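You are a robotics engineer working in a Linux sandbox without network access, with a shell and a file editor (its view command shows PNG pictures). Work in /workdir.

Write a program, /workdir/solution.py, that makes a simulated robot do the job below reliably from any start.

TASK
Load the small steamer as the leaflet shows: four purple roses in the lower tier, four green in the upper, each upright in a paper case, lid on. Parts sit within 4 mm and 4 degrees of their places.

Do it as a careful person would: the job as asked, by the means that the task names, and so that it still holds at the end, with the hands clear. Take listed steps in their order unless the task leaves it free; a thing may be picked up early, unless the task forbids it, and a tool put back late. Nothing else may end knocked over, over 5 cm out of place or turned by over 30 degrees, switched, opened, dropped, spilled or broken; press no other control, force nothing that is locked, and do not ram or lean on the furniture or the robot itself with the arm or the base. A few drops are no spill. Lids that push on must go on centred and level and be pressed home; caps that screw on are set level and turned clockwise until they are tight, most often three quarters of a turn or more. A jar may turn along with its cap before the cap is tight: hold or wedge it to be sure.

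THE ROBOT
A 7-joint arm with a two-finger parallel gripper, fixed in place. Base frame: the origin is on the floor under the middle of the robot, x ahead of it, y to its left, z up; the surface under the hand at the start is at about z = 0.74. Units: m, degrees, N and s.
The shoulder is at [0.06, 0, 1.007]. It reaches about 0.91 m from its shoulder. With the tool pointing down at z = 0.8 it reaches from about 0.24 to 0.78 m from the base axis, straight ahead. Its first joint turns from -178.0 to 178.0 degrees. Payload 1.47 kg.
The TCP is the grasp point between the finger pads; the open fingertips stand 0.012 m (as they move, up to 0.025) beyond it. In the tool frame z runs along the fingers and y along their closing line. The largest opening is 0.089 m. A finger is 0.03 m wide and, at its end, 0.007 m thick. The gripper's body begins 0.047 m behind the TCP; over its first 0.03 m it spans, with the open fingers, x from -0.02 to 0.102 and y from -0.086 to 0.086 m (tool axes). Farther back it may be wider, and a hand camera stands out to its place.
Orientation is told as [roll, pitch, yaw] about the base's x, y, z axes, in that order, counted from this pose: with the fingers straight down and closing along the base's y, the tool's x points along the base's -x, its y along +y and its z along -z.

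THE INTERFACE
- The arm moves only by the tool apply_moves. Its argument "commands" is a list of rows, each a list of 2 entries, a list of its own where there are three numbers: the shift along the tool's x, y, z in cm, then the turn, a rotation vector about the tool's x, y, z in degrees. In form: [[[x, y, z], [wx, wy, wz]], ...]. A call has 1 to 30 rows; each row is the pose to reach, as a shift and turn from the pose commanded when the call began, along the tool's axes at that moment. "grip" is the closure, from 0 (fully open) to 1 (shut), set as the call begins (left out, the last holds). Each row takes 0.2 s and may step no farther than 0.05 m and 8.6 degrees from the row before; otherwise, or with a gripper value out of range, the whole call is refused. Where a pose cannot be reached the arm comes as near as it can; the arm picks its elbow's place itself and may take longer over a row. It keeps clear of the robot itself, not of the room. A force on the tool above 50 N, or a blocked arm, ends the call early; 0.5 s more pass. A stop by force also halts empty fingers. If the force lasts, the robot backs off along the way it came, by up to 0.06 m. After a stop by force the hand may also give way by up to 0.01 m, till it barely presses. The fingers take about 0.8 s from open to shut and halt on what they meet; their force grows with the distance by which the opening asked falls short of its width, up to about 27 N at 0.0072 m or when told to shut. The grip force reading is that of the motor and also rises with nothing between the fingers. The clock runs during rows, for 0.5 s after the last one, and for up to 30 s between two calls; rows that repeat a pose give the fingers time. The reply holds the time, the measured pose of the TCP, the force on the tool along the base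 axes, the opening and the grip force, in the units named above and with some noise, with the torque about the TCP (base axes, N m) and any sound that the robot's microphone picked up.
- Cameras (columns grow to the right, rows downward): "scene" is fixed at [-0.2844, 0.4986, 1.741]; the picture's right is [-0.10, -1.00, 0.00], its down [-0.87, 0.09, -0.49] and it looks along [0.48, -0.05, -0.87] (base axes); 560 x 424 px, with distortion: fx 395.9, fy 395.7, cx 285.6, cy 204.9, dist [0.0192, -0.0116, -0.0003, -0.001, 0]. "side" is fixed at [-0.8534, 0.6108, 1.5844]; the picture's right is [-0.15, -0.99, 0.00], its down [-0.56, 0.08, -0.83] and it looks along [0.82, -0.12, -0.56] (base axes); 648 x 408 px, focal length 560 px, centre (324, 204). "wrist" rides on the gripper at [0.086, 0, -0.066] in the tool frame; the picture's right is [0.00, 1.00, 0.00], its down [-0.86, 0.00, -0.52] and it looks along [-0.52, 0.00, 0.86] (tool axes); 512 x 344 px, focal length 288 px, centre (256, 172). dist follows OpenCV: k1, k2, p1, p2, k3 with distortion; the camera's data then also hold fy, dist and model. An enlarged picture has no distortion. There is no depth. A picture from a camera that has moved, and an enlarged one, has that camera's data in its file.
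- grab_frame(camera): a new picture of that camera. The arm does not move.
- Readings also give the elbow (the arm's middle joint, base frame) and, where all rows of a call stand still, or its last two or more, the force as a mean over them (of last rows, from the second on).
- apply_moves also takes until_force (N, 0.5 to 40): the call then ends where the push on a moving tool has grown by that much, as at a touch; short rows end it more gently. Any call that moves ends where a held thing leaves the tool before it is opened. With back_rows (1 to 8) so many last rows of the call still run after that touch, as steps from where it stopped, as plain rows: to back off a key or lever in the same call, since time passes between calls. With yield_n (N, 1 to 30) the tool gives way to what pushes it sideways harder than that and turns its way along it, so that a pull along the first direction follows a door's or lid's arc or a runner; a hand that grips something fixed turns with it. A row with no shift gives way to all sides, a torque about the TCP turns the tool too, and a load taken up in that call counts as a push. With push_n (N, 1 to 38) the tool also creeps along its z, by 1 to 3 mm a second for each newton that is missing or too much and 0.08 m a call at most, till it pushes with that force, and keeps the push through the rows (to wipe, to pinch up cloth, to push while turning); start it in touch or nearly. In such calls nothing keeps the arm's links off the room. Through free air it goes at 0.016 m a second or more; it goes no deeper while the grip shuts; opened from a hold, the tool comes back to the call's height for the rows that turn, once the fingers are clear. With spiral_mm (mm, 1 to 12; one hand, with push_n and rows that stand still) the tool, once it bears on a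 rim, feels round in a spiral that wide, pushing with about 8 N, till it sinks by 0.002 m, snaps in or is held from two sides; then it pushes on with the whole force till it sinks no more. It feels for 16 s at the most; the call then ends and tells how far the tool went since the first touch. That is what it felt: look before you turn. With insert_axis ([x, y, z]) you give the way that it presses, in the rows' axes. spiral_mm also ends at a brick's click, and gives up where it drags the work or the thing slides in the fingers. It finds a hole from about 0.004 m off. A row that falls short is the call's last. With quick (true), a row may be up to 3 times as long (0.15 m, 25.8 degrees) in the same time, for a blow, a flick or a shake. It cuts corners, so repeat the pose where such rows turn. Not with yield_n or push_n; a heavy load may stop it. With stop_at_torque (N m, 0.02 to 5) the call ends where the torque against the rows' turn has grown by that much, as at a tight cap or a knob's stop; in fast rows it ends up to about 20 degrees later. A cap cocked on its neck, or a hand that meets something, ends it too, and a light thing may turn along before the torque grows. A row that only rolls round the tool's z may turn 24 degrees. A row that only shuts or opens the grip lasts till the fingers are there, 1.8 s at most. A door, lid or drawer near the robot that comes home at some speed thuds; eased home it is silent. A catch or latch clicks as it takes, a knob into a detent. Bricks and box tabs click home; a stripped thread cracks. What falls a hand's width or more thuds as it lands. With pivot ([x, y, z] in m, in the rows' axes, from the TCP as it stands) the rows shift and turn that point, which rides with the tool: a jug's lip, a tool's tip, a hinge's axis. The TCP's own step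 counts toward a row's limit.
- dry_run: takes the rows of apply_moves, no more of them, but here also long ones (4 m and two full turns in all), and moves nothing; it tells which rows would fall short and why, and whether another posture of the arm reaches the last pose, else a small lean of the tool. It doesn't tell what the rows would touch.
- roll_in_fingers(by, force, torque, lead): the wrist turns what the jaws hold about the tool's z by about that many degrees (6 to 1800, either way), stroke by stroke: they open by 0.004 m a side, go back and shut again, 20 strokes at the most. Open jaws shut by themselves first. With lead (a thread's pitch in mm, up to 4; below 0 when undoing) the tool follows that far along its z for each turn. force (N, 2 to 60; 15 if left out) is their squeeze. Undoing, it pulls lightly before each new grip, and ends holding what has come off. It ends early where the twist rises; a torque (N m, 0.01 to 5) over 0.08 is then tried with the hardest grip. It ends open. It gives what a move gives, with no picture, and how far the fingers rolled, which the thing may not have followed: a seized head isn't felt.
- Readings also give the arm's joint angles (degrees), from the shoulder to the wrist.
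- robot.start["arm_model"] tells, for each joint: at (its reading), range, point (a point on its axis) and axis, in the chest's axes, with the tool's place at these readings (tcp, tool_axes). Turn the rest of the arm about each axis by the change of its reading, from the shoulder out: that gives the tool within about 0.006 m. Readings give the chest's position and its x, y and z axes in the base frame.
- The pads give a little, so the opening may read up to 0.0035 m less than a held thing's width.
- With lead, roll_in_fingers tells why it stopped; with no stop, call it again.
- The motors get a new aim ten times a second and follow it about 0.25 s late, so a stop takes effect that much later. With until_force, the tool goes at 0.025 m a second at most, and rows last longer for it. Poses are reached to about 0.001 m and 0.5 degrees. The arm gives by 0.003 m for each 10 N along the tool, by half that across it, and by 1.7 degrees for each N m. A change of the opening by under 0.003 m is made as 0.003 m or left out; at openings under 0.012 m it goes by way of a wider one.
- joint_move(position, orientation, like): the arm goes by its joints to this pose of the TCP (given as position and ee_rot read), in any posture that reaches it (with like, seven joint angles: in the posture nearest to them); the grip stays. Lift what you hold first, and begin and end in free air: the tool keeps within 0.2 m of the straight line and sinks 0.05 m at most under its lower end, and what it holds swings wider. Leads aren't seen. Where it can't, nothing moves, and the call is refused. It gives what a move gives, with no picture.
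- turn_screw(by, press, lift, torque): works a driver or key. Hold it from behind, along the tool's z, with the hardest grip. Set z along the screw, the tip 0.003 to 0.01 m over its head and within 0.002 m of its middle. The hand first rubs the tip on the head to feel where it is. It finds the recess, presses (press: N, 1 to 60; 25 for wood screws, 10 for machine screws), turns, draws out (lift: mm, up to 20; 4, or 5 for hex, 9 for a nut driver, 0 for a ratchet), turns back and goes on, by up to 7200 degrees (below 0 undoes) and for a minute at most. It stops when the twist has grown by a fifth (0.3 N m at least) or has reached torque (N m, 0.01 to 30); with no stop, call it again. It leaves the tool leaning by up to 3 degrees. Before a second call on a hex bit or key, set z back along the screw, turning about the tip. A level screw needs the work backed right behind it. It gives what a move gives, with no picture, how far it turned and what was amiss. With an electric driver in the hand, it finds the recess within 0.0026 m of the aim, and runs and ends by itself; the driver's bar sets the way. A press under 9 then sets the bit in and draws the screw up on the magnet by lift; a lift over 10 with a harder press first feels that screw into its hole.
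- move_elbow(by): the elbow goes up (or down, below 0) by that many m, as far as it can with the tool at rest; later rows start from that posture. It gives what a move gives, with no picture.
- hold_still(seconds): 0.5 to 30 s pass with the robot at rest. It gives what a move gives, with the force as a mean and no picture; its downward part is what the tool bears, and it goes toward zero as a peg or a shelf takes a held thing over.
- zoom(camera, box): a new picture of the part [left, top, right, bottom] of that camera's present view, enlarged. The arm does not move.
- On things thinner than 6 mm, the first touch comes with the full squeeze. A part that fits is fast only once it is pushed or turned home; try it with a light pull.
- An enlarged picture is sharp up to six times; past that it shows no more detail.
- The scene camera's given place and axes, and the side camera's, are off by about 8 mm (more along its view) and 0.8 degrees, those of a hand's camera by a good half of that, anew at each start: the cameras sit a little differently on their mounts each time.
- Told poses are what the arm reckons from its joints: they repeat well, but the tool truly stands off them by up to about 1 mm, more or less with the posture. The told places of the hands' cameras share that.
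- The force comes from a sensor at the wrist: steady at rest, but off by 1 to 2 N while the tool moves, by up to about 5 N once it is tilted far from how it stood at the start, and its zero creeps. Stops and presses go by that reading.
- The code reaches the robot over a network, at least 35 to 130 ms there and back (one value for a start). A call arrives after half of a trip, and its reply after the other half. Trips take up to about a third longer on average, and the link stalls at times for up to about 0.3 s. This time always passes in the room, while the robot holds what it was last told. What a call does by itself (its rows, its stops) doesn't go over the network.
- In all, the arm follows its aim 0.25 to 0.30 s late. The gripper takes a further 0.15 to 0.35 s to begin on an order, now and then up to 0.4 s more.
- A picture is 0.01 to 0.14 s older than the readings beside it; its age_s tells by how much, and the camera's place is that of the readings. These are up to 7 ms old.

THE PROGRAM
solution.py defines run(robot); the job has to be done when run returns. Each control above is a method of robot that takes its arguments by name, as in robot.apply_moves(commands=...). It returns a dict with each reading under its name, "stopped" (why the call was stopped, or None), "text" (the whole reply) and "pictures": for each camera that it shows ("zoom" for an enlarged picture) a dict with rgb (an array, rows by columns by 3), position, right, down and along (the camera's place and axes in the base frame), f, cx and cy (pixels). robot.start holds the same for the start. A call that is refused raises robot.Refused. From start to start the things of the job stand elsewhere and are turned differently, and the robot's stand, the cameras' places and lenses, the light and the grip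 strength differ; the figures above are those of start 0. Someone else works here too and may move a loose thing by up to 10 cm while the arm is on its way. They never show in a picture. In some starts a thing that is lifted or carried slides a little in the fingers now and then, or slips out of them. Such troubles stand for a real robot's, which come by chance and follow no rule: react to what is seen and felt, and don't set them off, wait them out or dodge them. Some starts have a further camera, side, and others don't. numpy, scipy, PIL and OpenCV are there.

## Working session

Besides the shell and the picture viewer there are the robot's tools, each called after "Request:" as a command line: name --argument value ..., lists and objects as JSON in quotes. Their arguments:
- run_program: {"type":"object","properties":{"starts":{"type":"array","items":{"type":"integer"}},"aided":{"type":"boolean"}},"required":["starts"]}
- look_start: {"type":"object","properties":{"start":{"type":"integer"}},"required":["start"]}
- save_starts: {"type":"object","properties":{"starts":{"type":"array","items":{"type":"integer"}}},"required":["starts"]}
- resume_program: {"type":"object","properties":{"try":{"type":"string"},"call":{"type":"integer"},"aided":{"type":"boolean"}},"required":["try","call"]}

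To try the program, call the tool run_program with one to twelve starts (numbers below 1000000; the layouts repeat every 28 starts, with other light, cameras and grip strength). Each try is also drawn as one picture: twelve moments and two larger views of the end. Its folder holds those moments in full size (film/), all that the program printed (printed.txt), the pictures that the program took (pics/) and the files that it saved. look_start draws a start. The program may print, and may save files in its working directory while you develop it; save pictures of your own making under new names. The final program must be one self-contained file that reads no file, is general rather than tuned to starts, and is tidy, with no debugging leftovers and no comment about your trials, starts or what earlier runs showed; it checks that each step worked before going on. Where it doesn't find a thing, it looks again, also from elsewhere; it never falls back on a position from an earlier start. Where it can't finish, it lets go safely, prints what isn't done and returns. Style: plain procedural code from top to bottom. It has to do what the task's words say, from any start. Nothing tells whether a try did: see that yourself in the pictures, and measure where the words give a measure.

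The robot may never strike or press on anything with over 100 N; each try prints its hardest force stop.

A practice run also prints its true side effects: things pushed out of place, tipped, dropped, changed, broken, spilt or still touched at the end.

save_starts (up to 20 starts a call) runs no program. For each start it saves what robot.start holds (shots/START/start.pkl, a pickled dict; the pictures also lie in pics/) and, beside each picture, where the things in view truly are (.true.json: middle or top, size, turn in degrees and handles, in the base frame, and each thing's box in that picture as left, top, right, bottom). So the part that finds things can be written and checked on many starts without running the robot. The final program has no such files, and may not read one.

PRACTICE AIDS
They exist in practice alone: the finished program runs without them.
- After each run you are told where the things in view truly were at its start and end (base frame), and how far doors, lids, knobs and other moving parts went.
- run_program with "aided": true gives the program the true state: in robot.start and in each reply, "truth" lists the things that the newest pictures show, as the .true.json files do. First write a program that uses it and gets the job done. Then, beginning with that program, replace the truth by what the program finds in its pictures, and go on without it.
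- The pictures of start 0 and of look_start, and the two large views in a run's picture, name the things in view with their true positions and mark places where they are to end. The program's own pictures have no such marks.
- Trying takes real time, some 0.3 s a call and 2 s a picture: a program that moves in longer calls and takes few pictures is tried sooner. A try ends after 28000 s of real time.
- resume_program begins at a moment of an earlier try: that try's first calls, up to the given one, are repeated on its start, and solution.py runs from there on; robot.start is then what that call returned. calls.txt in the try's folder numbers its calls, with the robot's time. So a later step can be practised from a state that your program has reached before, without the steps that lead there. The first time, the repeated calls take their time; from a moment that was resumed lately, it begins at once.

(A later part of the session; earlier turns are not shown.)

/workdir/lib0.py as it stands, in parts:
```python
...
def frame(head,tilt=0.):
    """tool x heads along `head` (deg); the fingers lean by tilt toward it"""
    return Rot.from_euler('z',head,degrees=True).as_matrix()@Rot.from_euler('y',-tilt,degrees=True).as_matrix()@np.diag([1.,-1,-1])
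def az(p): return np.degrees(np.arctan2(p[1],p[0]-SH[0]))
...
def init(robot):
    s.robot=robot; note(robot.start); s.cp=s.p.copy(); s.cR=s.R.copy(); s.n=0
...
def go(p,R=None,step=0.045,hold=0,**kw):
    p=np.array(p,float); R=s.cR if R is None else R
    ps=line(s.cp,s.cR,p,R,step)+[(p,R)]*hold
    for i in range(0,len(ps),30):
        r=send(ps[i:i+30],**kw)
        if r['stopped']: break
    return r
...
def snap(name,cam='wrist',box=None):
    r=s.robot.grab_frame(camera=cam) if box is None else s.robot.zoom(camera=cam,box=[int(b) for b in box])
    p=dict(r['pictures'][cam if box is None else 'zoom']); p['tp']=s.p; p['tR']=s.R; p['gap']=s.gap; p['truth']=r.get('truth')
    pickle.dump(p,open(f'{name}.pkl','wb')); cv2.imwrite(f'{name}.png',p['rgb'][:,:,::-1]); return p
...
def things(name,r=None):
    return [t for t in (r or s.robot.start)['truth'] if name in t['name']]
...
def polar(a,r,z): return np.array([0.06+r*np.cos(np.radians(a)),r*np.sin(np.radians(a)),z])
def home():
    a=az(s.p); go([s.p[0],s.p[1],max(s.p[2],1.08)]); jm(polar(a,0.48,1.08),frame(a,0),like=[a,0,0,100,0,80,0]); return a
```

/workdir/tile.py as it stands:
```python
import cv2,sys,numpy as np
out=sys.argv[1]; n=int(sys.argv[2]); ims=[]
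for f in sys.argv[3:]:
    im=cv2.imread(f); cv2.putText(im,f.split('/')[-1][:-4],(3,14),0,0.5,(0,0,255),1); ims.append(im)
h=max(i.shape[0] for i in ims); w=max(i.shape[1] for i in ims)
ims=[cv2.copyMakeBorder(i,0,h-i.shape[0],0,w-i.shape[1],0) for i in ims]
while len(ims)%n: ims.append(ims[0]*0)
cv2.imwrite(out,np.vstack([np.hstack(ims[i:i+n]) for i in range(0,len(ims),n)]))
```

Request:
run_program --starts '[0,1,2,4,5,8]' --aided true

```text
start 0: the program ran to its end; ended at 40 s after 29 calls; force stops 0; side effects: none; picture: runs/009_start0/film.png
truly, at the start (base frame, m): small steamer pan middle [0.443, 0.487, 0.77], turned -47.0 degrees; small steamer tier middle [0.266, 0.668, 0.776], turned -46.0 degrees; paper case middle [0.237, 0.494, 0.748], turned -39.0 degrees; purple dough rose middle [0.51, 0.216, 0.758], turned -8.0 degrees; paper case middle [0.17, 0.541, 0.748], turned -28.0 degrees; purple dough rose middle [0.714, 0.087, 0.758], turned 23.0 degrees; paper case middle [0.08, 0.644, 0.748], turned -166.0 degrees; purple dough rose middle [0.667, -0.064, 0.758], turned -56.0 degrees; paper case middle [-0.014, 0.777, 0.748], turned 145.0 degrees; purple dough rose middle [0.552, 0.125, 0.758], turned 76.0 degrees; small steamer tier middle [0.665, 0.267, 0.776], turned -41.0 degrees; paper case middle [0.138, 0.458, 0.748], turned -56.0 degrees; green dough rose middle [0.414, 0.225, 0.758], turned 73.0 degrees; paper case middle [0.107, 0.797, 0.748], turned -64.0 degrees; green dough rose middle [0.449, 0.112, 0.758], turned 57.0 degrees; paper case middle [0.032, 0.52, 0.748], turned -29.0 degrees
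truly, at the end (base frame, m): small steamer pan middle [0.443, 0.487, 0.77], turned -47.0 degrees; small steamer tier middle [0.266, 0.668, 0.776], turned -46.0 degrees; paper case middle [0.237, 0.494, 0.748], turned -39.0 degrees; purple dough rose middle [0.51, 0.216, 0.758], turned -8.0 degrees; paper case middle [0.17, 0.541, 0.748], turned -28.0 degrees; purple dough rose middle [0.714, 0.087, 0.758], turned 23.0 degrees; paper case middle [0.08, 0.644, 0.748], turned -166.0 degrees; purple dough rose middle [0.667, -0.064, 0.758], turned -56.0 degrees; paper case middle [-0.014, 0.777, 0.748], turned 145.0 degrees; purple dough rose middle [0.552, 0.125, 0.758], turned 76.0 degrees; small steamer tier middle [0.665, 0.267, 0.776], turned -41.0 degrees; paper case middle [0.138, 0.458, 0.748], turned -56.0 degrees; green dough rose middle [0.414, 0.225, 0.758], turned 73.0 degrees; paper case middle [0.107, 0.797, 0.748], turned -64.0 degrees; green dough rose middle [0.449, 0.112, 0.758], turned 57.0 degrees; paper case middle [0.032, 0.52, 0.748], turned -29.0 degrees
real 42.02769589424133 [ 54.8  16.    4.3 104.9 -29.2  46.9  70.3]

start 1: the program ran to its end; ended at 40 s after 29 calls; force stops 0; side effects: none; picture: runs/009_start1/film.png
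truly, at the start (base frame, m): small steamer pan middle [0.671, -0.03, 0.77], turned -84.0 degrees; small steamer tier middle [0.661, 0.239, 0.776], turned -89.0 degrees; paper case middle [0.5, 0.118, 0.748], turned -88.0 degrees; purple dough rose middle [0.603, -0.207, 0.758], turned 121.0 degrees; paper case middle [0.513, 0.2, 0.748], turned -79.0 degrees; purple dough rose middle [0.714, -0.202, 0.758], turned 116.0 degrees; paper case middle [0.487, 0.295, 0.748], turned -79.0 degrees; purple dough rose middle [0.552, -0.397, 0.758], turned -66.0 degrees; paper case middle [0.496, 0.526, 0.748], turned -140.0 degrees; purple dough rose middle [0.491, -0.186, 0.758], turned -10.0 degrees; small steamer tier middle [0.737, -0.447, 0.776], turned 85.0 degrees; paper case middle [0.39, 0.147, 0.748], turned -102.0 degrees; green dough rose middle [0.453, -0.275, 0.758], turned -142.0 degrees; paper case middle [0.683, 0.416, 0.748], turned -46.0 degrees; green dough rose middle [0.368, -0.224, 0.758], turned -134.0 degrees; paper case middle [0.398, 0.24, 0.748], turned -66.0 degrees
truly, at the end (base frame, m): small steamer pan middle [0.671, -0.03, 0.77], turned -84.0 degrees; small steamer tier middle [0.661, 0.239, 0.776], turned -89.0 degrees; paper case middle [0.5, 0.118, 0.748], turned -88.0 degrees; purple dough rose middle [0.603, -0.207, 0.758], turned 121.0 degrees; paper case middle [0.513, 0.2, 0.748], turned -79.0 degrees; purple dough rose middle [0.714, -0.202, 0.758], turned 116.0 degrees; paper case middle [0.487, 0.295, 0.748], turned -79.0 degrees; purple dough rose middle [0.552, -0.397, 0.758], turned -66.0 degrees; paper case middle [0.496, 0.526, 0.748], turned -140.0 degrees; purple dough rose middle [0.491, -0.186, 0.758], turned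 -10.0 degrees; small steamer tier middle [0.737, -0.447, 0.776], turned 85.0 degrees; paper case middle [0.39, 0.147, 0.748], turned -102.0 degrees; green dough rose middle [0.453, -0.275, 0.758], turned -142.0 degrees; paper case middle [0.683, 0.416, 0.748], turned -46.0 degrees; green dough rose middle [0.368, -0.224, 0.758], turned -134.0 degrees; paper case middle [0.398, 0.24, 0.748], turned -66.0 degrees
real 43.01839232444763 [  4.   14.8   0.5 106.6 -27.9  46.4  69.8]

start 2: the program ran to its end; ended at 39 s after 29 calls; force stops 0; side effects: none; picture: runs/009_start2/film.png
truly, at the start (base frame, m): small steamer pan middle [0.595, 0.458, 0.77], turned -45.0 degrees; small steamer tier middle [0.392, 0.614, 0.776], turned -43.0 degrees; paper case middle [0.332, 0.437, 0.748], turned -41.0 degrees; purple dough rose middle [0.677, 0.028, 0.758], turned 148.0 degrees; paper case middle [0.292, 0.512, 0.748], turned -37.0 degrees; purple dough rose middle [0.634, 0.184, 0.758], turned -53.0 degrees; paper case middle [0.219, 0.585, 0.748], turned -11.0 degrees; purple dough rose middle [0.872, 0.121, 0.758], turned 55.0 degrees; paper case middle [0.031, 0.66, 0.748], turned 21.0 degrees; purple dough rose middle [0.837, 0.055, 0.758], turned 44.0 degrees; small steamer tier middle [0.752, 0.25, 0.776], turned -45.0 degrees; paper case middle [0.248, 0.414, 0.748], turned -144.0 degrees; green dough rose middle [0.565, 0.224, 0.758], turned -80.0 degrees; paper case middle [0.242, 0.742, 0.748], turned 130.0 degrees; green dough rose middle [0.501, 0.132, 0.758], turned 127.0 degrees; paper case middle [0.146, 0.495, 0.748], turned -7.0 degrees
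truly, at the end (base frame, m): small steamer pan middle [0.595, 0.458, 0.77], turned -45.0 degrees; small steamer tier middle [0.392, 0.614, 0.776], turned -43.0 degrees; paper case middle [0.332, 0.437, 0.748], turned -41.0 degrees; purple dough rose middle [0.677, 0.028, 0.758], turned 148.0 degrees; paper case middle [0.292, 0.512, 0.748], turned -37.0 degrees; purple dough rose middle [0.634, 0.184, 0.758], turned -53.0 degrees; paper case middle [0.219, 0.585, 0.748], turned -11.0 degrees; purple dough rose middle [0.872, 0.121, 0.758], turned 55.0 degrees; paper case middle [0.031, 0.66, 0.748], turned 21.0 degrees; purple dough rose middle [0.837, 0.055, 0.758], turned 44.0 degrees; small steamer tier middle [0.752, 0.25, 0.776], turned -45.0 degrees; paper case middle [0.248, 0.414, 0.748], turned -144.0 degrees; green dough rose middle [0.565, 0.224, 0.758], turned -80.0 degrees; paper case middle [0.242, 0.742, 0.748], turned 130.0 degrees; green dough rose middle [0.501, 0.132, 0.758], turned 127.0 degrees; paper case middle [0.146, 0.495, 0.748], turned -7.0 degrees
real 39.97688364982605 [ 37.7  33.4  13.2  79.8 -33.   55.8  68.3]

start 4: the program ran to its end; ended at 43 s after 29 calls; force stops 0; side effects: none; picture: runs/009_start4/film.png
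truly, at the start (base frame, m): small steamer pan middle [0.525, 0.513, 0.77], turned -44.0 degrees; small steamer tier middle [0.327, 0.674, 0.776], turned -45.0 degrees; paper case middle [0.461, 0.182, 0.748], turned -156.0 degrees; purple dough rose middle [0.605, 0.264, 0.758], turned 19.0 degrees; paper case middle [0.021, 0.697, 0.748], turned -52.0 degrees; purple dough rose middle [0.638, 0.082, 0.758], turned -124.0 degrees; paper case middle [0.13, 0.745, 0.748], turned 77.0 degrees; purple dough rose middle [0.664, 0.156, 0.758], turned -150.0 degrees; paper case middle [0.155, 0.592, 0.748], turned 40.0 degrees; purple dough rose middle [0.741, 0.119, 0.758], turned -80.0 degrees; small steamer tier middle [0.864, 0.249, 0.776], turned 138.0 degrees; paper case middle [0.26, 0.415, 0.748], turned -87.0 degrees; green dough rose middle [0.721, 0.401, 0.758], turned -162.0 degrees; paper case middle [0.322, 0.489, 0.748], turned -41.0 degrees; green dough rose middle [0.524, 0.123, 0.758], turned 91.0 degrees; paper case middle [-0.032, 0.626, 0.748], turned -47.0 degrees
truly, at the end (base frame, m): small steamer pan middle [0.525, 0.513, 0.77], turned -44.0 degrees; small steamer tier middle [0.327, 0.674, 0.776], turned -45.0 degrees; paper case middle [0.461, 0.182, 0.748], turned -156.0 degrees; purple dough rose middle [0.605, 0.264, 0.758], turned 19.0 degrees; paper case middle [0.021, 0.697, 0.748], turned -52.0 degrees; purple dough rose middle [0.638, 0.082, 0.758], turned -124.0 degrees; paper case middle [0.13, 0.745, 0.748], turned 77.0 degrees; purple dough rose middle [0.664, 0.156, 0.758], turned -150.0 degrees; paper case middle [0.155, 0.592, 0.748], turned 40.0 degrees; purple dough rose middle [0.741, 0.119, 0.758], turned -80.0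 degrees; small steamer tier middle [0.864, 0.249, 0.776], turned 138.0 degrees; paper case middle [0.26, 0.415, 0.748], turned -87.0 degrees; green dough rose middle [0.721, 0.401, 0.758], turned -162.0 degrees; paper case middle [0.322, 0.489, 0.748], turned -41.0 degrees; green dough rose middle [0.524, 0.123, 0.758], turned 91.0 degrees; paper case middle [-0.032, 0.626, 0.748], turned -47.0 degrees
SHORT [  4.4 -17.    1.8] [0.1 0.4 0.8] [ 74.3  66.7  -3.9  18.  -14.   93.3  82.6] chest axes: [[1.0, 0.0, 0.0], [0.0, 1.0, 0.0], [0.0, 0.0, 1.0]]
SHORT [-0.6 -2.6 -0.3] [ 0.6 -0.1 -7. ] [ 57.1  67.   29.8  20.8  -9.9  89.  -73.6] chest axes: [[1.0, 0.0, 0.0], [0.0, 1.0, 0.0], [0.0, 0.0, 1.0]]
real 45.30702567100525 [ 64.   30.2 -12.5  85.2 -16.8  50.2  60.5]

start 5: the program ran to its end; ended at 44 s after 31 calls; force stops 0; side effects: none; picture: runs/009_start5/film.png
truly, at the start (base frame, m): small steamer pan middle [0.551, 0.385, 0.77], turned -46.0 degrees; small steamer tier middle [0.353, 0.563, 0.776], turned -41.0 degrees; paper case middle [0.323, 0.322, 0.748], turned 52.0 degrees; purple dough rose middle [0.63, 0.131, 0.758], turned -38.0 degrees; paper case middle [0.267, 0.439, 0.748], turned 6.0 degrees; purple dough rose middle [0.658, -0.016, 0.758], turned -36.0 degrees; paper case middle [0.047, 0.463, 0.748], turned -131.0 degrees; purple dough rose middle [0.751, -0.181, 0.758], turned -80.0 degrees; paper case middle [0.168, 0.481, 0.748], turned -33.0 degrees; purple dough rose middle [0.531, 0.154, 0.758], turned 72.0 degrees; small steamer tier middle [0.81, 0.109, 0.776], turned -129.0 degrees; paper case middle [0.235, 0.266, 0.748], turned 35.0 degrees; green dough rose middle [0.343, 0.092, 0.758], turned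 -47.0 degrees; paper case middle [0.168, 0.321, 0.748], turned -30.0 degrees; green dough rose middle [0.495, 0.086, 0.758], turned 158.0 degrees; paper case middle [0.115, 0.406, 0.748], turned -19.0 degrees
truly, at the end (base frame, m): small steamer pan middle [0.551, 0.385, 0.77], turned -46.0 degrees; small steamer tier middle [0.353, 0.563, 0.776], turned -41.0 degrees; paper case middle [0.323, 0.322, 0.748], turned 52.0 degrees; purple dough rose middle [0.63, 0.131, 0.758], turned -38.0 degrees; paper case middle [0.267, 0.439, 0.748], turned 6.0 degrees; purple dough rose middle [0.658, -0.016, 0.758], turned -36.0 degrees; paper case middle [0.047, 0.463, 0.748], turned -131.0 degrees; purple dough rose middle [0.751, -0.181, 0.758], turned -80.0 degrees; paper case middle [0.168, 0.481, 0.748], turned -33.0 degrees; purple dough rose middle [0.531, 0.154, 0.758], turned 72.0 degrees; small steamer tier middle [0.81, 0.109, 0.776], turned -129.0 degrees; paper case middle [0.235, 0.266, 0.748], turned 35.0 degrees; green dough rose middle [0.343, 0.092, 0.758], turned -47.0 degrees; paper case middle [0.168, 0.321, 0.748], turned -30.0 degrees; green dough rose middle [0.495, 0.086, 0.758], turned 158.0 degrees; paper case middle [0.115, 0.406, 0.748], turned -19.0 degrees
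real 46.06322383880615 [ 28.7  17.6  18.5 103.6 -34.7  48.8  73.4]

start 8: the program ran to its end; ended at 37 s after 29 calls; force stops 0; side effects: none; picture: runs/009_start8/film.png
truly, at the start (base frame, m): small steamer pan middle [0.555, 0.513, 0.77], turned 134.0 degrees; small steamer tier middle [0.347, 0.678, 0.776], turned -51.0 degrees; paper case middle [0.284, 0.457, 0.748], turned -90.0 degrees; purple dough rose middle [0.622, 0.136, 0.758], turned -2.0 degrees; paper case middle [0.187, 0.492, 0.748], turned -42.0 degrees; purple dough rose middle [0.518, 0.216, 0.758], turned 68.0 degrees; paper case middle [0.16, 0.577, 0.748], turned -27.0 degrees; purple dough rose middle [0.516, 0.112, 0.758], turned 107.0 degrees; paper case middle [0.183, 0.811, 0.748], turned -120.0 degrees; purple dough rose middle [0.741, -0.046, 0.758], turned 42.0 degrees; small steamer tier middle [0.704, 0.324, 0.776], turned 40.0 degrees; paper case middle [0.239, 0.361, 0.748], turned 58.0 degrees; green dough rose middle [0.422, 0.157, 0.758], turned 130.0 degrees; paper case middle [0.067, 0.702, 0.748], turned 124.0 degrees; green dough rose middle [0.705, 0.114, 0.758], turned 71.0 degrees; paper case middle [0.052, 0.57, 0.748], turned -131.0 degrees
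truly, at the end (base frame, m): small steamer pan middle [0.555, 0.513, 0.77], turned 134.0 degrees; small steamer tier middle [0.347, 0.678, 0.776], turned -51.0 degrees; paper case middle [0.284, 0.457, 0.748], turned -90.0 degrees; purple dough rose middle [0.622, 0.136, 0.758], turned -2.0 degrees; paper case middle [0.187, 0.492, 0.748], turned -42.0 degrees; purple dough rose middle [0.518, 0.216, 0.758], turned 68.0 degrees; paper case middle [0.16, 0.577, 0.748], turned -27.0 degrees; purple dough rose middle [0.516, 0.112, 0.758], turned 107.0 degrees; paper case middle [0.183, 0.811, 0.748], turned -120.0 degrees; purple dough rose middle [0.741, -0.046, 0.758], turned 42.0 degrees; small steamer tier middle [0.704, 0.324, 0.776], turned 40.0 degrees; paper case middle [0.239, 0.361, 0.748], turned 58.0 degrees; green dough rose middle [0.422, 0.157, 0.758], turned 130.0 degrees; paper case middle [0.067, 0.702, 0.748], turned 124.0 degrees; green dough rose middle [0.705, 0.114, 0.758], turned 71.0 degrees; paper case middle [0.052, 0.57, 0.748], turned -131.0 degrees
SHORT [-5.9 -8.2  2.9] [0.3 0.1 1.7] [ 33.4  63.9  -5.1  23.  -13.   90.8  82.4] chest axes: [[1.0, 0.0001, 0.0], [-0.0001, 1.0, 0.0], [0.0, 0.0, 1.0]]
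SHORT [-1.5 -0.9 -0.3] [ 0.2 -0.3 -5.4] [ 14.4  67.4  36.   20.8 -15.7  90.1 -73.9] chest axes: [[1.0, 0.0001, 0.0], [-0.0001, 1.0, 0.0], [0.0, 0.0, 1.0]]
real 41.00245761871338 [ 52.5  34.3   0.2  77.8 -24.3  54.2  63.5]
```

```bash
cd /workdir; tail -n 3 runs/009*/printed.txt runs/01*/printed.txt
```

```text
==> runs/009_start0/printed.txt <==
real 42.02769589424133 [ 54.8  16.    4.3 104.9 -29.2  46.9  70.3]

==> runs/009_start1/printed.txt <==
real 43.01839232444763 [  4.   14.8   0.5 106.6 -27.9  46.4  69.8]

==> runs/009_start2/printed.txt <==
real 39.97688364982605 [ 37.7  33.4  13.2  79.8 -33.   55.8  68.3]

==> runs/009_start4/printed.txt <==
SHORT [  4.4 -17.    1.8] [0.1 0.4 0.8] [ 74.3  66.7  -3.9  18.  -14.   93.3  82.6] chest axes: [[1.0, 0.0, 0.0], [0.0, 1.0, 0.0], [0.0, 0.0, 1.0]]
SHORT [-0.6 -2.6 -0.3] [ 0.6 -0.1 -7. ] [ 57.1  67.   29.8  20.8  -9.9  89.  -73.6] chest axes: [[1.0, 0.0, 0.0], [0.0, 1.0, 0.0], [0.0, 0.0, 1.0]]
real 45.30702567100525 [ 64.   30.2 -12.5  85.2 -16.8  50.2  60.5]

==> runs/009_start5/printed.txt <==
real 46.06322383880615 [ 28.7  17.6  18.5 103.6 -34.7  48.8  73.4]

==> runs/009_start8/printed.txt <==
SHORT [-5.9 -8.2  2.9] [0.3 0.1 1.7] [ 33.4  63.9  -5.1  23.  -13.   90.8  82.4] chest axes: [[1.0, 0.0001, 0.0], [-0.0001, 1.0, 0.0], [0.0, 0.0, 1.0]]
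SHORT [-1.5 -0.9 -0.3] [ 0.2 -0.3 -5.4] [ 14.4  67.4  36.   20.8 -15.7  90.1 -73.9] chest axes: [[1.0, 0.0001, 0.0], [-0.0001, 1.0, 0.0], [0.0, 0.0, 1.0]]
real 41.00245761871338 [ 52.5  34.3   0.2  77.8 -24.3  54.2  63.5]tail: cannot open 'runs/01*/printed.txt' for reading: No such file or directory
```

```bash
cd /workdir; cat > sm.py <<'E'
import cv2,sys
im=cv2.imread(sys.argv[1]); f=float(sys.argv[2]); cv2.imwrite(sys.argv[1],cv2.resize(im,None,fx=f,fy=f,interpolation=cv2.INTER_AREA))
E
python3 tile.py v/a.png 4 runs/009_start2/s[AB]*.png runs/009_start5/s[AB]*.png; python3 sm.py v/a.png 0.8
```

```text
(no output)
```

View /workdir/v/a.png

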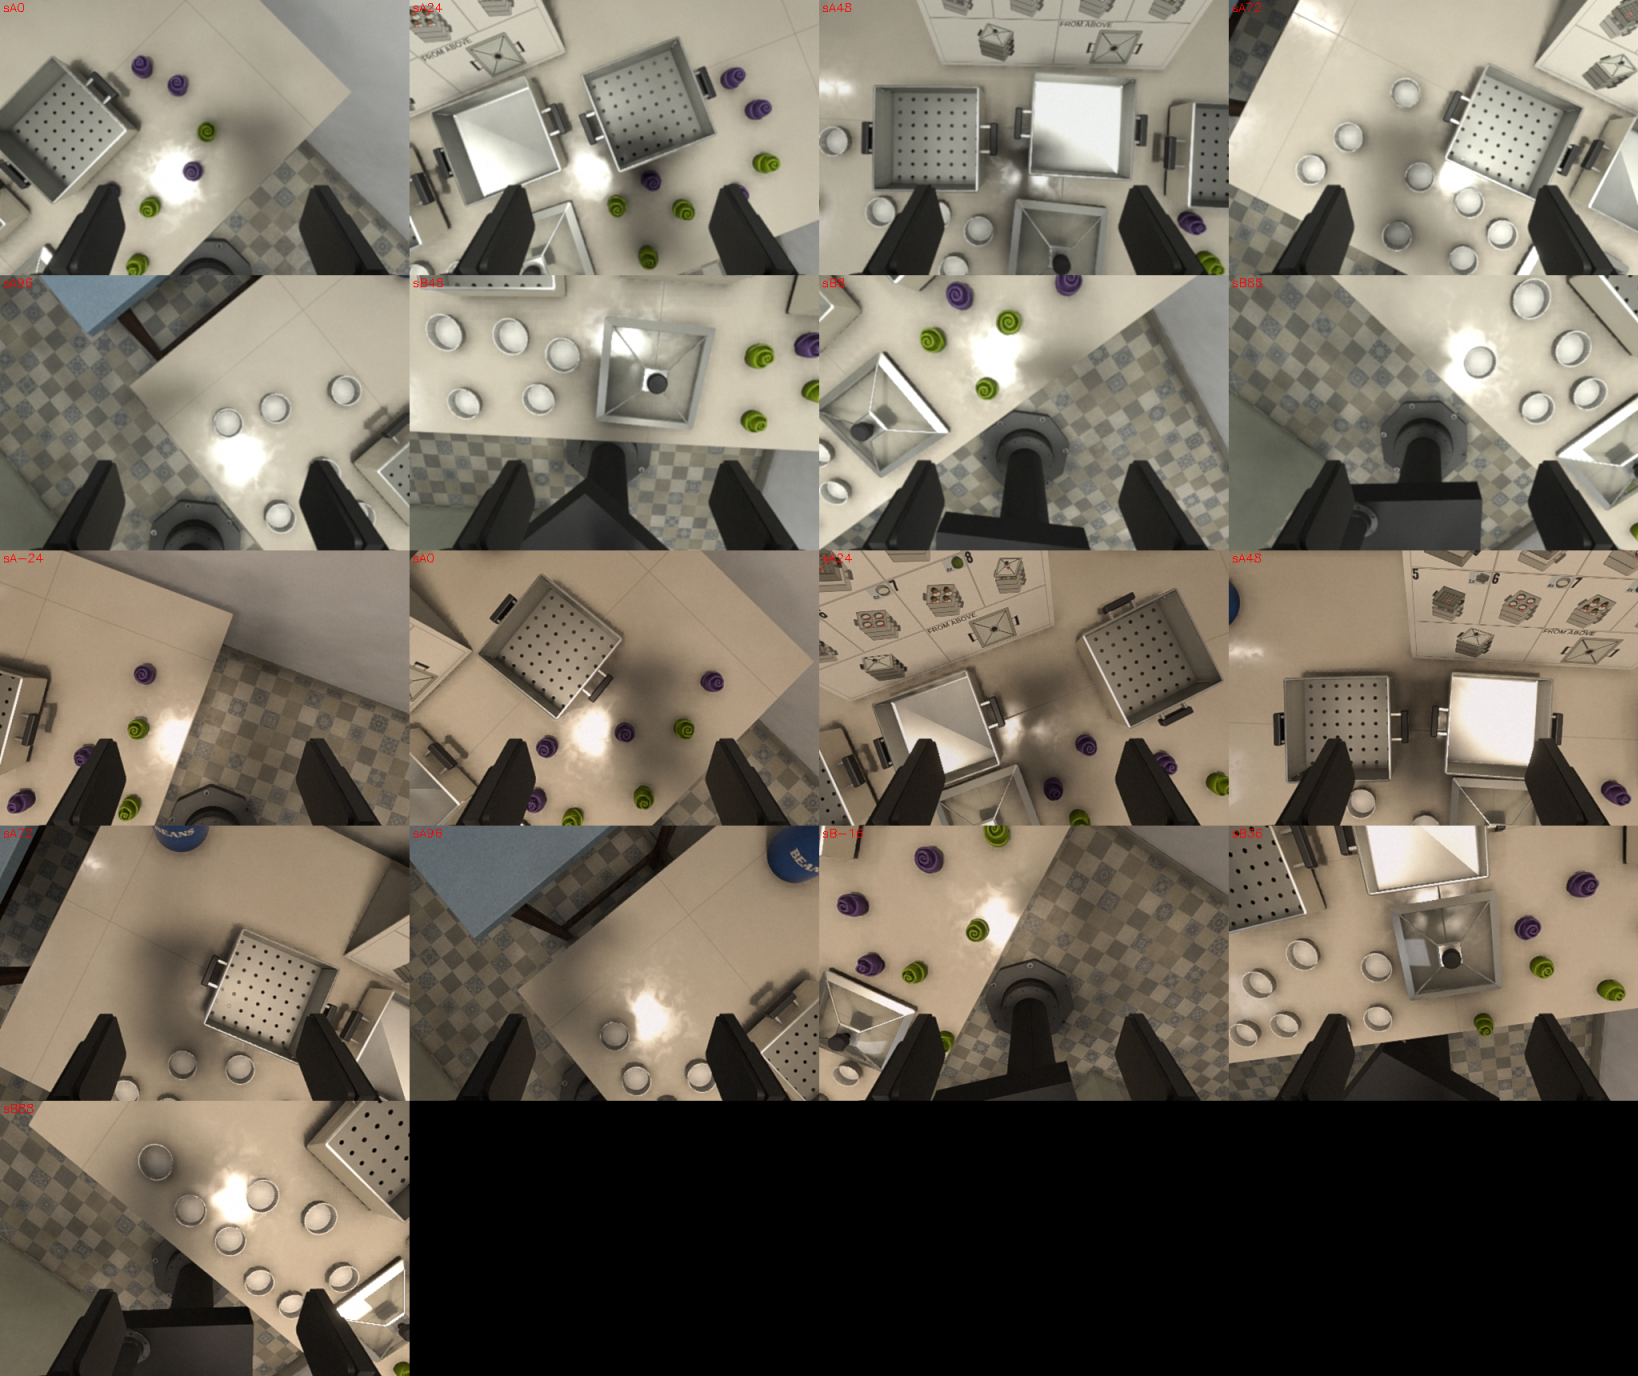

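```bash
cd /workdir; cat > geo.py <<'E'
import pickle,glob,numpy as np,cv2
from scipy.spatial.transform import Rotation as Rot
from scipy.optimize import least_squares
from scipy.ndimage import maximum_filter
def L(f):
    c=pickle.load(open(f,'rb')); c['R0']=np.stack([c['right'],c['down'],c['along']],1); c['p0']=np.array(c['position'])
    c['g']=np.log(c['rgb'].astype(np.float32).mean(2)+10); return c
def cam(c,m):
    return c['p0']+c['R0']@m[:3], c['R0']@Rot.from_rotvec(m[3:6]).as_matrix()
def proj(c,P,m):
    p,R=cam(c,m); d=(np.asarray(P)-p)@R
    return np.array([c['cx'],c['cy']])+c['f']*(1+(m[6] if len(m)>6 else 0))*d[...,:2]/d[...,2:]
def Rz(a): return Rot.from_euler('z',a).as_matrix()
def rect(c,m,o,R,half,res,img=None):
    g=np.arange(-half,half+res/2,res); X=o+g[None,:,None]*R[:,0]+g[:,None,None]*R[:,1]
    uv=proj(c,X,m).astype(np.float32)-0.5*OFF
    return cv2.remap(c['g'] if img is None else img,uv[...,0],uv[...,1],cv2.INTER_CUBIC,borderMode=cv2.BORDER_REPLICATE),g
OFF=1
def holes(c,m,o,R,pitch,search):
    im,g=rect(c,m,o,R,0.09,0.0005); b=cv2.GaussianBlur(im,(0,0),4)
    xx=cv2.Sobel(b,-1,2,0)/4; yy=cv2.Sobel(b,-1,0,2)/4; xy=cv2.Sobel(b,-1,1,1)/4
    D=np.sqrt(np.maximum(xx*yy-xy**2,0))*16; out=[]
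    k=int(search/0.0005)
    for i in range(-3,4):
        for j in range(-3,4):
            u,v=int(round(180+i*pitch/0.0005)),int(round(180+j*pitch/0.0005)); w=D[v-k:v+k+1,u-k:u+k+1]
            a,bb=np.unravel_index(w.argmax(),w.shape)
            if w.max()<0.04 or min(a,bb)==0 or max(a,bb)==2*k: continue
            v+=a-k;u+=bb-k
            du=(D[v,u+1]-D[v,u-1])/2/(2*D[v,u]-D[v,u+1]-D[v,u-1]); dv=(D[v+1,u]-D[v-1,u])/2/(2*D[v,u]-D[v+1,u]-D[v-1,u])
            out.append([i,j,*proj(c,o+R@np.array([(u+du-180)*0.0005,(v+dv-180)*0.0005,0]),m)])
    return np.array(out)
def calib(cs,t,free=True):
    x=np.r_[np.zeros(7),t['centre'][:2],0.752,np.radians(t['yaw']),0.023]
    for s in (0.011,0.006,0.003):
        H=[holes(c,x[:7],x[7:10],Rz(x[10]),x[11],s) for c in cs]
        def f(x):
            return np.concatenate([(proj(c,x[7:10]+np.c_[h[:,:2]*x[11],np.zeros(len(h))]@Rz(x[10]).T,x[:7])-h[:,2:]).ravel()/0.3 for c,h in zip(cs,H)]+[x[:3]/0.005,x[3:6]/0.008,[x[6]/(0.01 if free else 1e-5)]])
        r=least_squares(f,x,loss='cauchy',x_scale=0.001); x=r.x
    return x,np.median(abs(r.fun))*0.3,[len(h) for h in H]
if __name__=='__main__':
  np.set_printoptions(precision=2,suppress=True,linewidth=200)
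  for OFF in (0,1):
   for free in (True,False):
    for d in ['runs/007_start3']+sorted(glob.glob('runs/009*')):
        cs=[L(f) for f in sorted(glob.glob(d+'/T?.pkl'))]
        t=min([t for t in cs[0]['truth'] if 'tier' in t['name']],key=lambda t:np.linalg.norm(np.array(t['centre'])-cs[0]['tp']))
        x,e,n=calib(cs,t,free); print(d[-7:],'t',x[:3]*1000,'r',np.degrees(x[3:6]),'f%',round(x[6]*100,2),'err',(x[7:9]-t['centre'][:2])*1000,'z',round(x[9],4),'pitch',round(x[11]*1000,2),round(e,2),n)
        pickle.dump(x,open(d+'/cal.pk','wb'))
    print()
E
python3 geo.py
```

```text
_start3 t [1.82 0.35 4.64] r [ 0.38  0.38 -1.25] f% 2.32 err [0.37 0.25] z 0.7574 pitch 22.93 0.16 [49, 49, 48, 49, 49]
_start0 t [ 6.44 -0.54 -0.59] r [-0.09 -0.54 -0.03] f% -0.61 err [-1.39 -0.21] z 0.7556 pitch 25.11 0.39 [49, 49, 49]
_start1 t [ 1.45  1.93 -0.55] r [-0.76 -0.63  3.93] f% -0.24 err [-0.45  0.32] z 0.76 pitch 23.82 0.21 [49, 49, 48]
_start2 t [-5.91  0.49  1.63] r [-0.01  0.34 -2.34] f% -0.15 err [-0.33 -0.13] z 0.7573 pitch 23.64 0.18 [49, 49, 48]
_start4 t [-2.61 -1.58 -1.63] r [0.06 0.96 0.06] f% -0.13 err [0.55 0.09] z 0.7512 pitch 25.25 0.26 [49, 49, 49]
_start5 t [-6.3  -0.19 -1.12] r [ 0.13  0.41 -3.57] f% -0.47 err [-0.35 -0.49] z 0.7565 pitch 23.71 0.24 [49, 49, 49]
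_start8 t [ 6.62  1.89 17.99] r [-0.45 -0.19  0.02] f% -0.07 err [-1.58 -0.62] z 0.7654 pitch 21.83 0.34 [49, 49, 49]

_start3 t [1.87 0.82 3.43] r [ 0.48  0.4  -1.16] f% 0.0 err [0.37 0.27] z 0.7573 pitch 23.57 0.18 [49, 49, 48, 49, 49]
_start0 t [ 6.42 -0.66 -0.46] r [-0.11 -0.54 -0.05] f% -0.0 err [-1.37 -0.19] z 0.7558 pitch 24.93 0.39 [49, 49, 49]
_start1 t [ 1.5   1.7  -0.55] r [-0.8  -0.64  4.09] f% -0.0 err [-0.44  0.32] z 0.76 pitch 23.76 0.21 [49, 49, 48]
_start2 t [-5.91  0.42  1.63] r [-0.02  0.34 -2.27] f% -0.0 err [-0.33 -0.13] z 0.7573 pitch 23.6 0.17 [49, 49, 48]
_start4 t [-2.63 -1.59 -1.92] r [0.06 0.96 0.05] f% -0.0 err [0.55 0.09] z 0.7513 pitch 25.24 0.26 [49, 49, 49]
_start5 t [-6.21 -0.27 -1.14] r [ 0.11  0.39 -3.56] f% -0.0 err [-0.35 -0.49] z 0.7565 pitch 23.59 0.25 [49, 49, 49]
_start8 t [ 6.64  1.89 17.81] r [-0.45 -0.19  0.02] f% -0.0 err [-1.58 -0.61] z 0.7654 pitch 21.83 0.34 [49, 49, 49]

_start3 t [1.65 0.16 5.64] r [ 0.44  0.32 -1.23] f% 1.99 err [0.37 0.26] z 0.7574 pitch 22.92 0.16 [49, 49, 48, 49, 49]
_start0 t [ 5.91 -1.04 -0.54] r [-0.09 -0.54 -0.04] f% -0.65 err [-1.39 -0.21] z 0.7556 pitch 25.12 0.39 [49, 49, 49]
_start1 t [ 1.06  1.58 -0.54] r [-0.72 -0.65  3.88] f% -0.32 err [-0.44  0.32] z 0.76 pitch 23.84 0.22 [49, 49, 48]
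_start2 t [-6.36  0.17  1.63] r [ 0.03  0.33 -2.34] f% -0.18 err [-0.33 -0.13] z 0.7573 pitch 23.65 0.17 [49, 49, 48]
_start4 t [-3.02 -1.96 -1.6 ] r [0.09 0.94 0.05] f% -0.15 err [0.55 0.09] z 0.7513 pitch 25.25 0.25 [49, 49, 49]
_start5 t [-6.54 -0.59 -1.11] r [ 0.15  0.35 -3.6 ] f% -0.54 err [-0.35 -0.48] z 0.7564 pitch 23.74 0.24 [49, 49, 49]
_start8 t [ 6.33  1.66 18.58] r [-0.41 -0.23  0.01] f% -0.1 err [-1.6  -0.62] z 0.7654 pitch 21.79 0.32 [49, 49, 49]

_start3 t [1.69 0.61 4.09] r [ 0.53  0.33 -1.12] f% 0.0 err [0.37 0.27] z 0.7573 pitch 23.51 0.17 [49, 49, 48, 49, 49]
_start0 t [ 5.96 -0.93 -0.47] r [-0.07 -0.55 -0.06] f% -0.0 err [-1.38 -0.18] z 0.7558 pitch 24.93 0.38 [49, 49, 49]
_start1 t [ 1.17  1.35 -0.53] r [-0.77 -0.67  4.1 ] f% -0.0 err [-0.44  0.32] z 0.76 pitch 23.77 0.21 [49, 49, 48]
_start2 t [-6.4   0.11  1.62] r [ 0.01  0.34 -2.37] f% -0.0 err [-0.33 -0.13] z 0.7573 pitch 23.6 0.17 [49, 49, 48]
_start4 t [-3.02 -1.95 -1.86] r [0.09 0.94 0.05] f% -0.0 err [0.54 0.09] z 0.7513 pitch 25.24 0.25 [49, 49, 49]
_start5 t [-6.75 -0.57 -1.14] r [ 0.14  0.39 -3.71] f% -0.0 err [-0.35 -0.49] z 0.7565 pitch 23.6 0.24 [49, 49, 49]
_start8 t [ 6.33  1.6  18.36] r [-0.42 -0.23  0.01] f% -0.0 err [-1.6  -0.62] z 0.7654 pitch 21.79 0.32 [49, 49, 49]
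```

```bash
cd /workdir; cat >> lib0.py <<'E'
def arm(p,R):
    z=R[:,2]; d=p-0.2468*z-SH; u=d-(d@z)*z; u/=np.linalg.norm(u); w=d-0.076*u; D=np.linalg.norm(w)
    if D>0.648: return D,90
    h=np.array([w[0],w[1],0]); h/=np.linalg.norm(h)
    lean=np.arccos(w[2]/D)+np.arccos((D*D+0.3512**2-0.2977**2)/(2*D*0.3512))+np.radians(12.75)
    fa=h*np.sin(lean)+np.array([0,0,np.cos(lean)])
    return D,np.degrees(np.arctan2(fa@u,fa@z))
def lookat(name,P,head,tilt,dist,du=0,dv=0,hold=2):
    R=frame(head,tilt); a=R@(np.array([-0.5158,0,0.8568])+du*np.array([0,1,0])+dv*np.array([-0.8568,0,-0.5158])); p=np.array(P)-a*dist-R@np.array([0.086,0,-0.066])
    D,j6=arm(p,R)
    if D>0.635 or j6<18: print('skip',name,D,j6); return
    go(p,R,hold=hold); c=snap(name); return c
E
cat > exp.py <<'E'
def run(robot):
    init(robot); home()
    t=min(things('tier'),key=lambda t:np.linalg.norm(np.array(t['centre'])-SH)); P=np.array(t['centre']); a=az(P)
    go(polar(a,0.5,1.08),frame(a,10))
    lookat('Z0',P,a,20,0.25,hold=0); robot.hold_still(seconds=0.5); snap('Z1'); robot.hold_still(seconds=1); snap('Z2')
    for k,v in enumerate([(0,20,0.2,0,0),(0,20,0.38,0,0),(0,25,0.28,0.35,0),(0,25,0.28,-0.35,0),(0,5,0.25,0,-0.2),(-60,10,0.25,0,-0.1),(-120,0,0.25,0.3,-0.2),(-60,10,0.3,0.3,0),(0,10,0.3,0,-0.2),(60,10,0.25,0,-0.1),(120,0,0.25,-0.3,-0.2),(60,20,0.25,-0.2,0)]):
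        lookat(f'T{k:x}',P,a+v[0],*v[1:])
E
cat lib0.py exp.py > solution.py
```

```text
(no output)
```

Request:
run_program --starts '[13,20,27]' --aided true

```text
start 13: the program ran to its end; ended at 31 s after 27 calls; force stops 0; side effects: none; picture: runs/010_start13/film.png
truly, at the start (base frame, m): small steamer pan middle [0.475, 0.418, 0.77], turned -57.0 degrees; small steamer tier middle [0.265, 0.592, 0.776], turned -50.0 degrees; paper case middle [-0.036, 0.527, 0.748], turned -84.0 degrees; purple dough rose middle [0.515, 0.08, 0.758], turned -18.0 degrees; paper case middle [0.229, 0.393, 0.748], turned 41.0 degrees; purple dough rose middle [0.479, 0.169, 0.758], turned -25.0 degrees; paper case middle [0.183, 0.808, 0.748], turned -2.0 degrees; purple dough rose middle [0.658, -0.15, 0.758], turned 12.0 degrees; paper case middle [0.112, 0.529, 0.748], turned 17.0 degrees; purple dough rose middle [0.581, 0.037, 0.758], turned -16.0 degrees; small steamer tier middle [0.646, 0.215, 0.776], turned -45.0 degrees; paper case middle [0.158, 0.313, 0.748], turned 70.0 degrees; green dough rose middle [0.534, -0.053, 0.758], turned 31.0 degrees; paper case middle [0.135, 0.406, 0.748], turned -41.0 degrees; green dough rose middle [0.759, 0.07, 0.758], turned 92.0 degrees; paper case middle [0.034, 0.47, 0.748], turned -122.0 degrees
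truly, at the end (base frame, m): small steamer pan middle [0.475, 0.418, 0.77], turned -57.0 degrees; small steamer tier middle [0.265, 0.592, 0.776], turned -50.0 degrees; paper case middle [-0.036, 0.527, 0.748], turned -84.0 degrees; purple dough rose middle [0.515, 0.08, 0.758], turned -18.0 degrees; paper case middle [0.229, 0.393, 0.748], turned 41.0 degrees; purple dough rose middle [0.479, 0.169, 0.758], turned -25.0 degrees; paper case middle [0.183, 0.808, 0.748], turned -2.0 degrees; purple dough rose middle [0.658, -0.15, 0.758], turned 12.0 degrees; paper case middle [0.112, 0.529, 0.748], turned 17.0 degrees; purple dough rose middle [0.581, 0.037, 0.758], turned -16.0 degrees; small steamer tier middle [0.646, 0.215, 0.776], turned -45.0 degrees; paper case middle [0.158, 0.313, 0.748], turned 70.0 degrees; green dough rose middle [0.534, -0.053, 0.758], turned 31.0 degrees; paper case middle [0.135, 0.406, 0.748], turned -41.0 degrees; green dough rose middle [0.759, 0.07, 0.758], turned 92.0 degrees; paper case middle [0.034, 0.47, 0.748], turned -122.0 degrees
skip T6 0.6427761176266682 87.17449566929369
skip T7 0.6573129833578971 90
skip Ta 0.642776117626668 87.17449566929353

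start 20: the program ran to its end; ended at 37 s after 31 calls; force stops 0; side effects: none; picture: runs/010_start20/film.png
truly, at the start (base frame, m): small steamer pan middle [0.65, 0.057, 0.77], turned -91.0 degrees; small steamer tier middle [0.626, 0.364, 0.776], turned 4.0 degrees; paper case middle [0.445, 0.22, 0.748], turned -106.0 degrees; purple dough rose middle [0.423, -0.089, 0.758], turned 44.0 degrees; paper case middle [0.453, 0.312, 0.748], turned -73.0 degrees; purple dough rose middle [0.484, -0.206, 0.758], turned -27.0 degrees; paper case middle [0.453, 0.399, 0.748], turned -56.0 degrees; purple dough rose middle [0.394, -0.233, 0.758], turned 117.0 degrees; paper case middle [0.489, 0.558, 0.748], turned -125.0 degrees; purple dough rose middle [0.408, -0.344, 0.758], turned -82.0 degrees; small steamer tier middle [0.62, -0.223, 0.776], turned -94.0 degrees; paper case middle [0.355, 0.228, 0.748], turned -88.0 degrees; green dough rose middle [0.339, -0.068, 0.758], turned 130.0 degrees; paper case middle [0.366, 0.312, 0.748], turned -73.0 degrees; green dough rose middle [0.326, -0.159, 0.758], turned -14.0 degrees; paper case middle [0.358, 0.403, 0.748], turned -64.0 degrees
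truly, at the end (base frame, m): small steamer pan middle [0.65, 0.057, 0.77], turned -91.0 degrees; small steamer tier middle [0.626, 0.364, 0.776], turned 4.0 degrees; paper case middle [0.445, 0.22, 0.748], turned -106.0 degrees; purple dough rose middle [0.423, -0.089, 0.758], turned 44.0 degrees; paper case middle [0.453, 0.312, 0.748], turned -73.0 degrees; purple dough rose middle [0.484, -0.206, 0.758], turned -27.0 degrees; paper case middle [0.453, 0.399, 0.748], turned -56.0 degrees; purple dough rose middle [0.394, -0.233, 0.758], turned 117.0 degrees; paper case middle [0.489, 0.558, 0.748], turned -125.0 degrees; purple dough rose middle [0.408, -0.344, 0.758], turned -82.0 degrees; small steamer tier middle [0.62, -0.223, 0.776], turned -94.0 degrees; paper case middle [0.355, 0.228, 0.748], turned -88.0 degrees; green dough rose middle [0.339, -0.068, 0.758], turned 130.0 degrees; paper case middle [0.366, 0.312, 0.748], turned -73.0 degrees; green dough rose middle [0.326, -0.159, 0.758], turned -14.0 degrees; paper case middle [0.358, 0.403, 0.748], turned -64.0 degrees
skip T7 0.6370636964784713 81.80242531346244

start 27: the program ran to its end; ended at 40 s after 33 calls; force stops 0; side effects: none; picture: runs/010_start27/film.png
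truly, at the start (base frame, m): small steamer pan middle [0.618, -0.103, 0.77], turned -5.0 degrees; small steamer tier middle [0.638, 0.146, 0.776], turned -105.0 degrees; paper case middle [0.408, 0.059, 0.748], turned -77.0 degrees; purple dough rose middle [0.45, -0.252, 0.758], turned 14.0 degrees; paper case middle [0.475, 0.188, 0.748], turned 81.0 degrees; purple dough rose middle [0.578, -0.535, 0.758], turned -67.0 degrees; paper case middle [0.597, 0.364, 0.748], turned 90.0 degrees; purple dough rose middle [0.466, -0.399, 0.758], turned -90.0 degrees; paper case middle [0.373, 0.479, 0.748], turned 114.0 degrees; purple dough rose middle [0.353, -0.403, 0.758], turned -110.0 degrees; small steamer tier middle [0.62, -0.337, 0.776], turned -88.0 degrees; paper case middle [0.325, 0.05, 0.748], turned -82.0 degrees; green dough rose middle [0.358, -0.248, 0.758], turned -41.0 degrees; paper case middle [0.344, 0.2, 0.748], turned -174.0 degrees; green dough rose middle [0.457, -0.328, 0.758], turned -154.0 degrees; paper case middle [0.507, 0.473, 0.748], turned 161.0 degrees
truly, at the end (base frame, m): small steamer pan middle [0.618, -0.103, 0.77], turned -5.0 degrees; small steamer tier middle [0.638, 0.146, 0.776], turned -105.0 degrees; paper case middle [0.408, 0.059, 0.748], turned -77.0 degrees; purple dough rose middle [0.45, -0.252, 0.758], turned 14.0 degrees; paper case middle [0.475, 0.188, 0.748], turned 81.0 degrees; purple dough rose middle [0.578, -0.535, 0.758], turned -67.0 degrees; paper case middle [0.597, 0.364, 0.748], turned 90.0 degrees; purple dough rose middle [0.466, -0.399, 0.758], turned -90.0 degrees; paper case middle [0.373, 0.479, 0.748], turned 114.0 degrees; purple dough rose middle [0.353, -0.403, 0.758], turned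 -110.0 degrees; small steamer tier middle [0.62, -0.337, 0.776], turned -88.0 degrees; paper case middle [0.325, 0.05, 0.748], turned -82.0 degrees; green dough rose middle [0.358, -0.248, 0.758], turned -41.0 degrees; paper case middle [0.344, 0.2, 0.748], turned -174.0 degrees; green dough rose middle [0.457, -0.328, 0.758], turned -154.0 degrees; paper case middle [0.507, 0.473, 0.748], turned 161.0 degrees
```

```bash
cd /workdir; cat > geo2.py <<'E'
import geo
from geo import *
np.set_printoptions(precision=2,suppress=True,linewidth=200)
def calib2(cs,t,pitch=None):
    n=len(cs); x=np.r_[np.zeros(7),t['centre'][:2],0.753,np.radians(t['yaw']),0.024,np.zeros(6*n)]
    M=lambda x,k:np.r_[x[:6]+x[12+6*k:18+6*k],x[6]]
    for s in (0.011,0.006,0.003):
        H=[holes(c,M(x,k),x[7:10],Rz(x[10]),x[11],s) for k,c in enumerate(cs)]
        def f(x):
            return np.concatenate([(proj(c,x[7:10]+np.c_[h[:,:2]*x[11],np.zeros(len(h))]@Rz(x[10]).T,M(x,k))-h[:,2:]).ravel()/0.3 for k,(c,h) in enumerate(zip(cs,H))]+[x[:3]/0.005,x[3:6]/0.008,[x[6]/0.01],(x[12:].reshape(-1,6)/([0.0004]*3+[0.0015]*3)).ravel()])
        r=least_squares(f,x,loss='soft_l1',x_scale=0.001); x=r.x
    return x,np.median(abs(r.fun))*0.3,[len(h) for h in H]
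if __name__=='__main__':
  for d in sorted(glob.glob('runs/010*')):
    cs=[L(f) for f in sorted(glob.glob(d+'/T?.pkl'))]
    t=min([t for t in cs[0]['truth'] if 'tier' in t['name']],key=lambda t:np.linalg.norm(np.array(t['centre'])-cs[0]['tp']))
    x,e,n=calib2(cs,t); print(d[-7:],'t',x[:3]*1000,'r',np.degrees(x[3:6]),'f%',round(x[6]*100,2),'err',(x[7:9]-t['centre'][:2])*1000,'z',round(x[9],4),'pitch',round(x[11]*1000,2),round(e,2),n)
    print((x[12:].reshape(-1,6)*([1000]*3+[57.3]*3)).std(0))
    pickle.dump(x[:12],open(d+'/cal.pk','wb'))
    for k in range(3):
        c=L(d+f'/Z{k}.pkl'); h=holes(c,x[:7],x[7:10],Rz(x[10]),x[11],0.008); print(k,c['age_s'],c['p0']*1000,np.median(h[:,2:]-proj(c,x[7:10]+np.c_[h[:,:2]*x[11],np.zeros(len(h))]@Rz(x[10]).T,x[:7]),0))
E
python3 geo2.py
```

```text
start13 t [ 2.91 -1.12 -2.39] r [-0.55 -1.04 -1.25] f% 0.03 err [-1.12 -0.53] z 0.7511 pitch 24.02 0.42 [49, 49, 49, 47, 48, 49, 49, 48, 48]
[0.24 0.23 0.46 0.16 0.11 0.08]
0 0.123 [ 691.7  232.2 1022. ] [ 1.22 -1.42]
1 0.112 [ 691.   232.9 1022.1] [ 0.43 -1.04]
2 0.112 [ 691.   232.9 1022.1] [ 0.41 -0.99]
start20 t [-0.18  2.48 -4.99] r [ 0.41 -0.05 -0.97] f% -0.18 err [-0.42 -0.06] z 0.7533 pitch 24.04 0.18 [49, 49, 49, 48, 49, 49, 48, 49, 49, 49, 49]
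[0.19 0.09 0.39 0.14 0.07 0.08]
0 0.033 [ 664.2 -241.  1022.1] [ 0.13 -0.15]
1 0.046 [ 664.3 -241.  1022.5] [ 0.13 -0.16]
2 0.024 [ 664.4 -241.  1022.5] [ 0.11 -0.28]
start27 t [-1.94  1.74 -4.64] r [-0.31  0.44  0.4 ] f% 0.3 err [-1.22  0.4 ] z 0.7536 pitch 23.97 0.16 [49, 49, 48, 49, 48, 49, 49, 42, 49, 49, 48, 48]
[0.19 0.1  0.25 0.09 0.04 0.07]
0 0.048 [ 684.8  157.6 1021.8] [ 0.29 -0.53]
1 0.036 [ 684.7  157.4 1022.2] [ 0.22 -0.41]
2 0.032 [ 684.7  157.4 1022.2] [ 0.18 -0.39]
```

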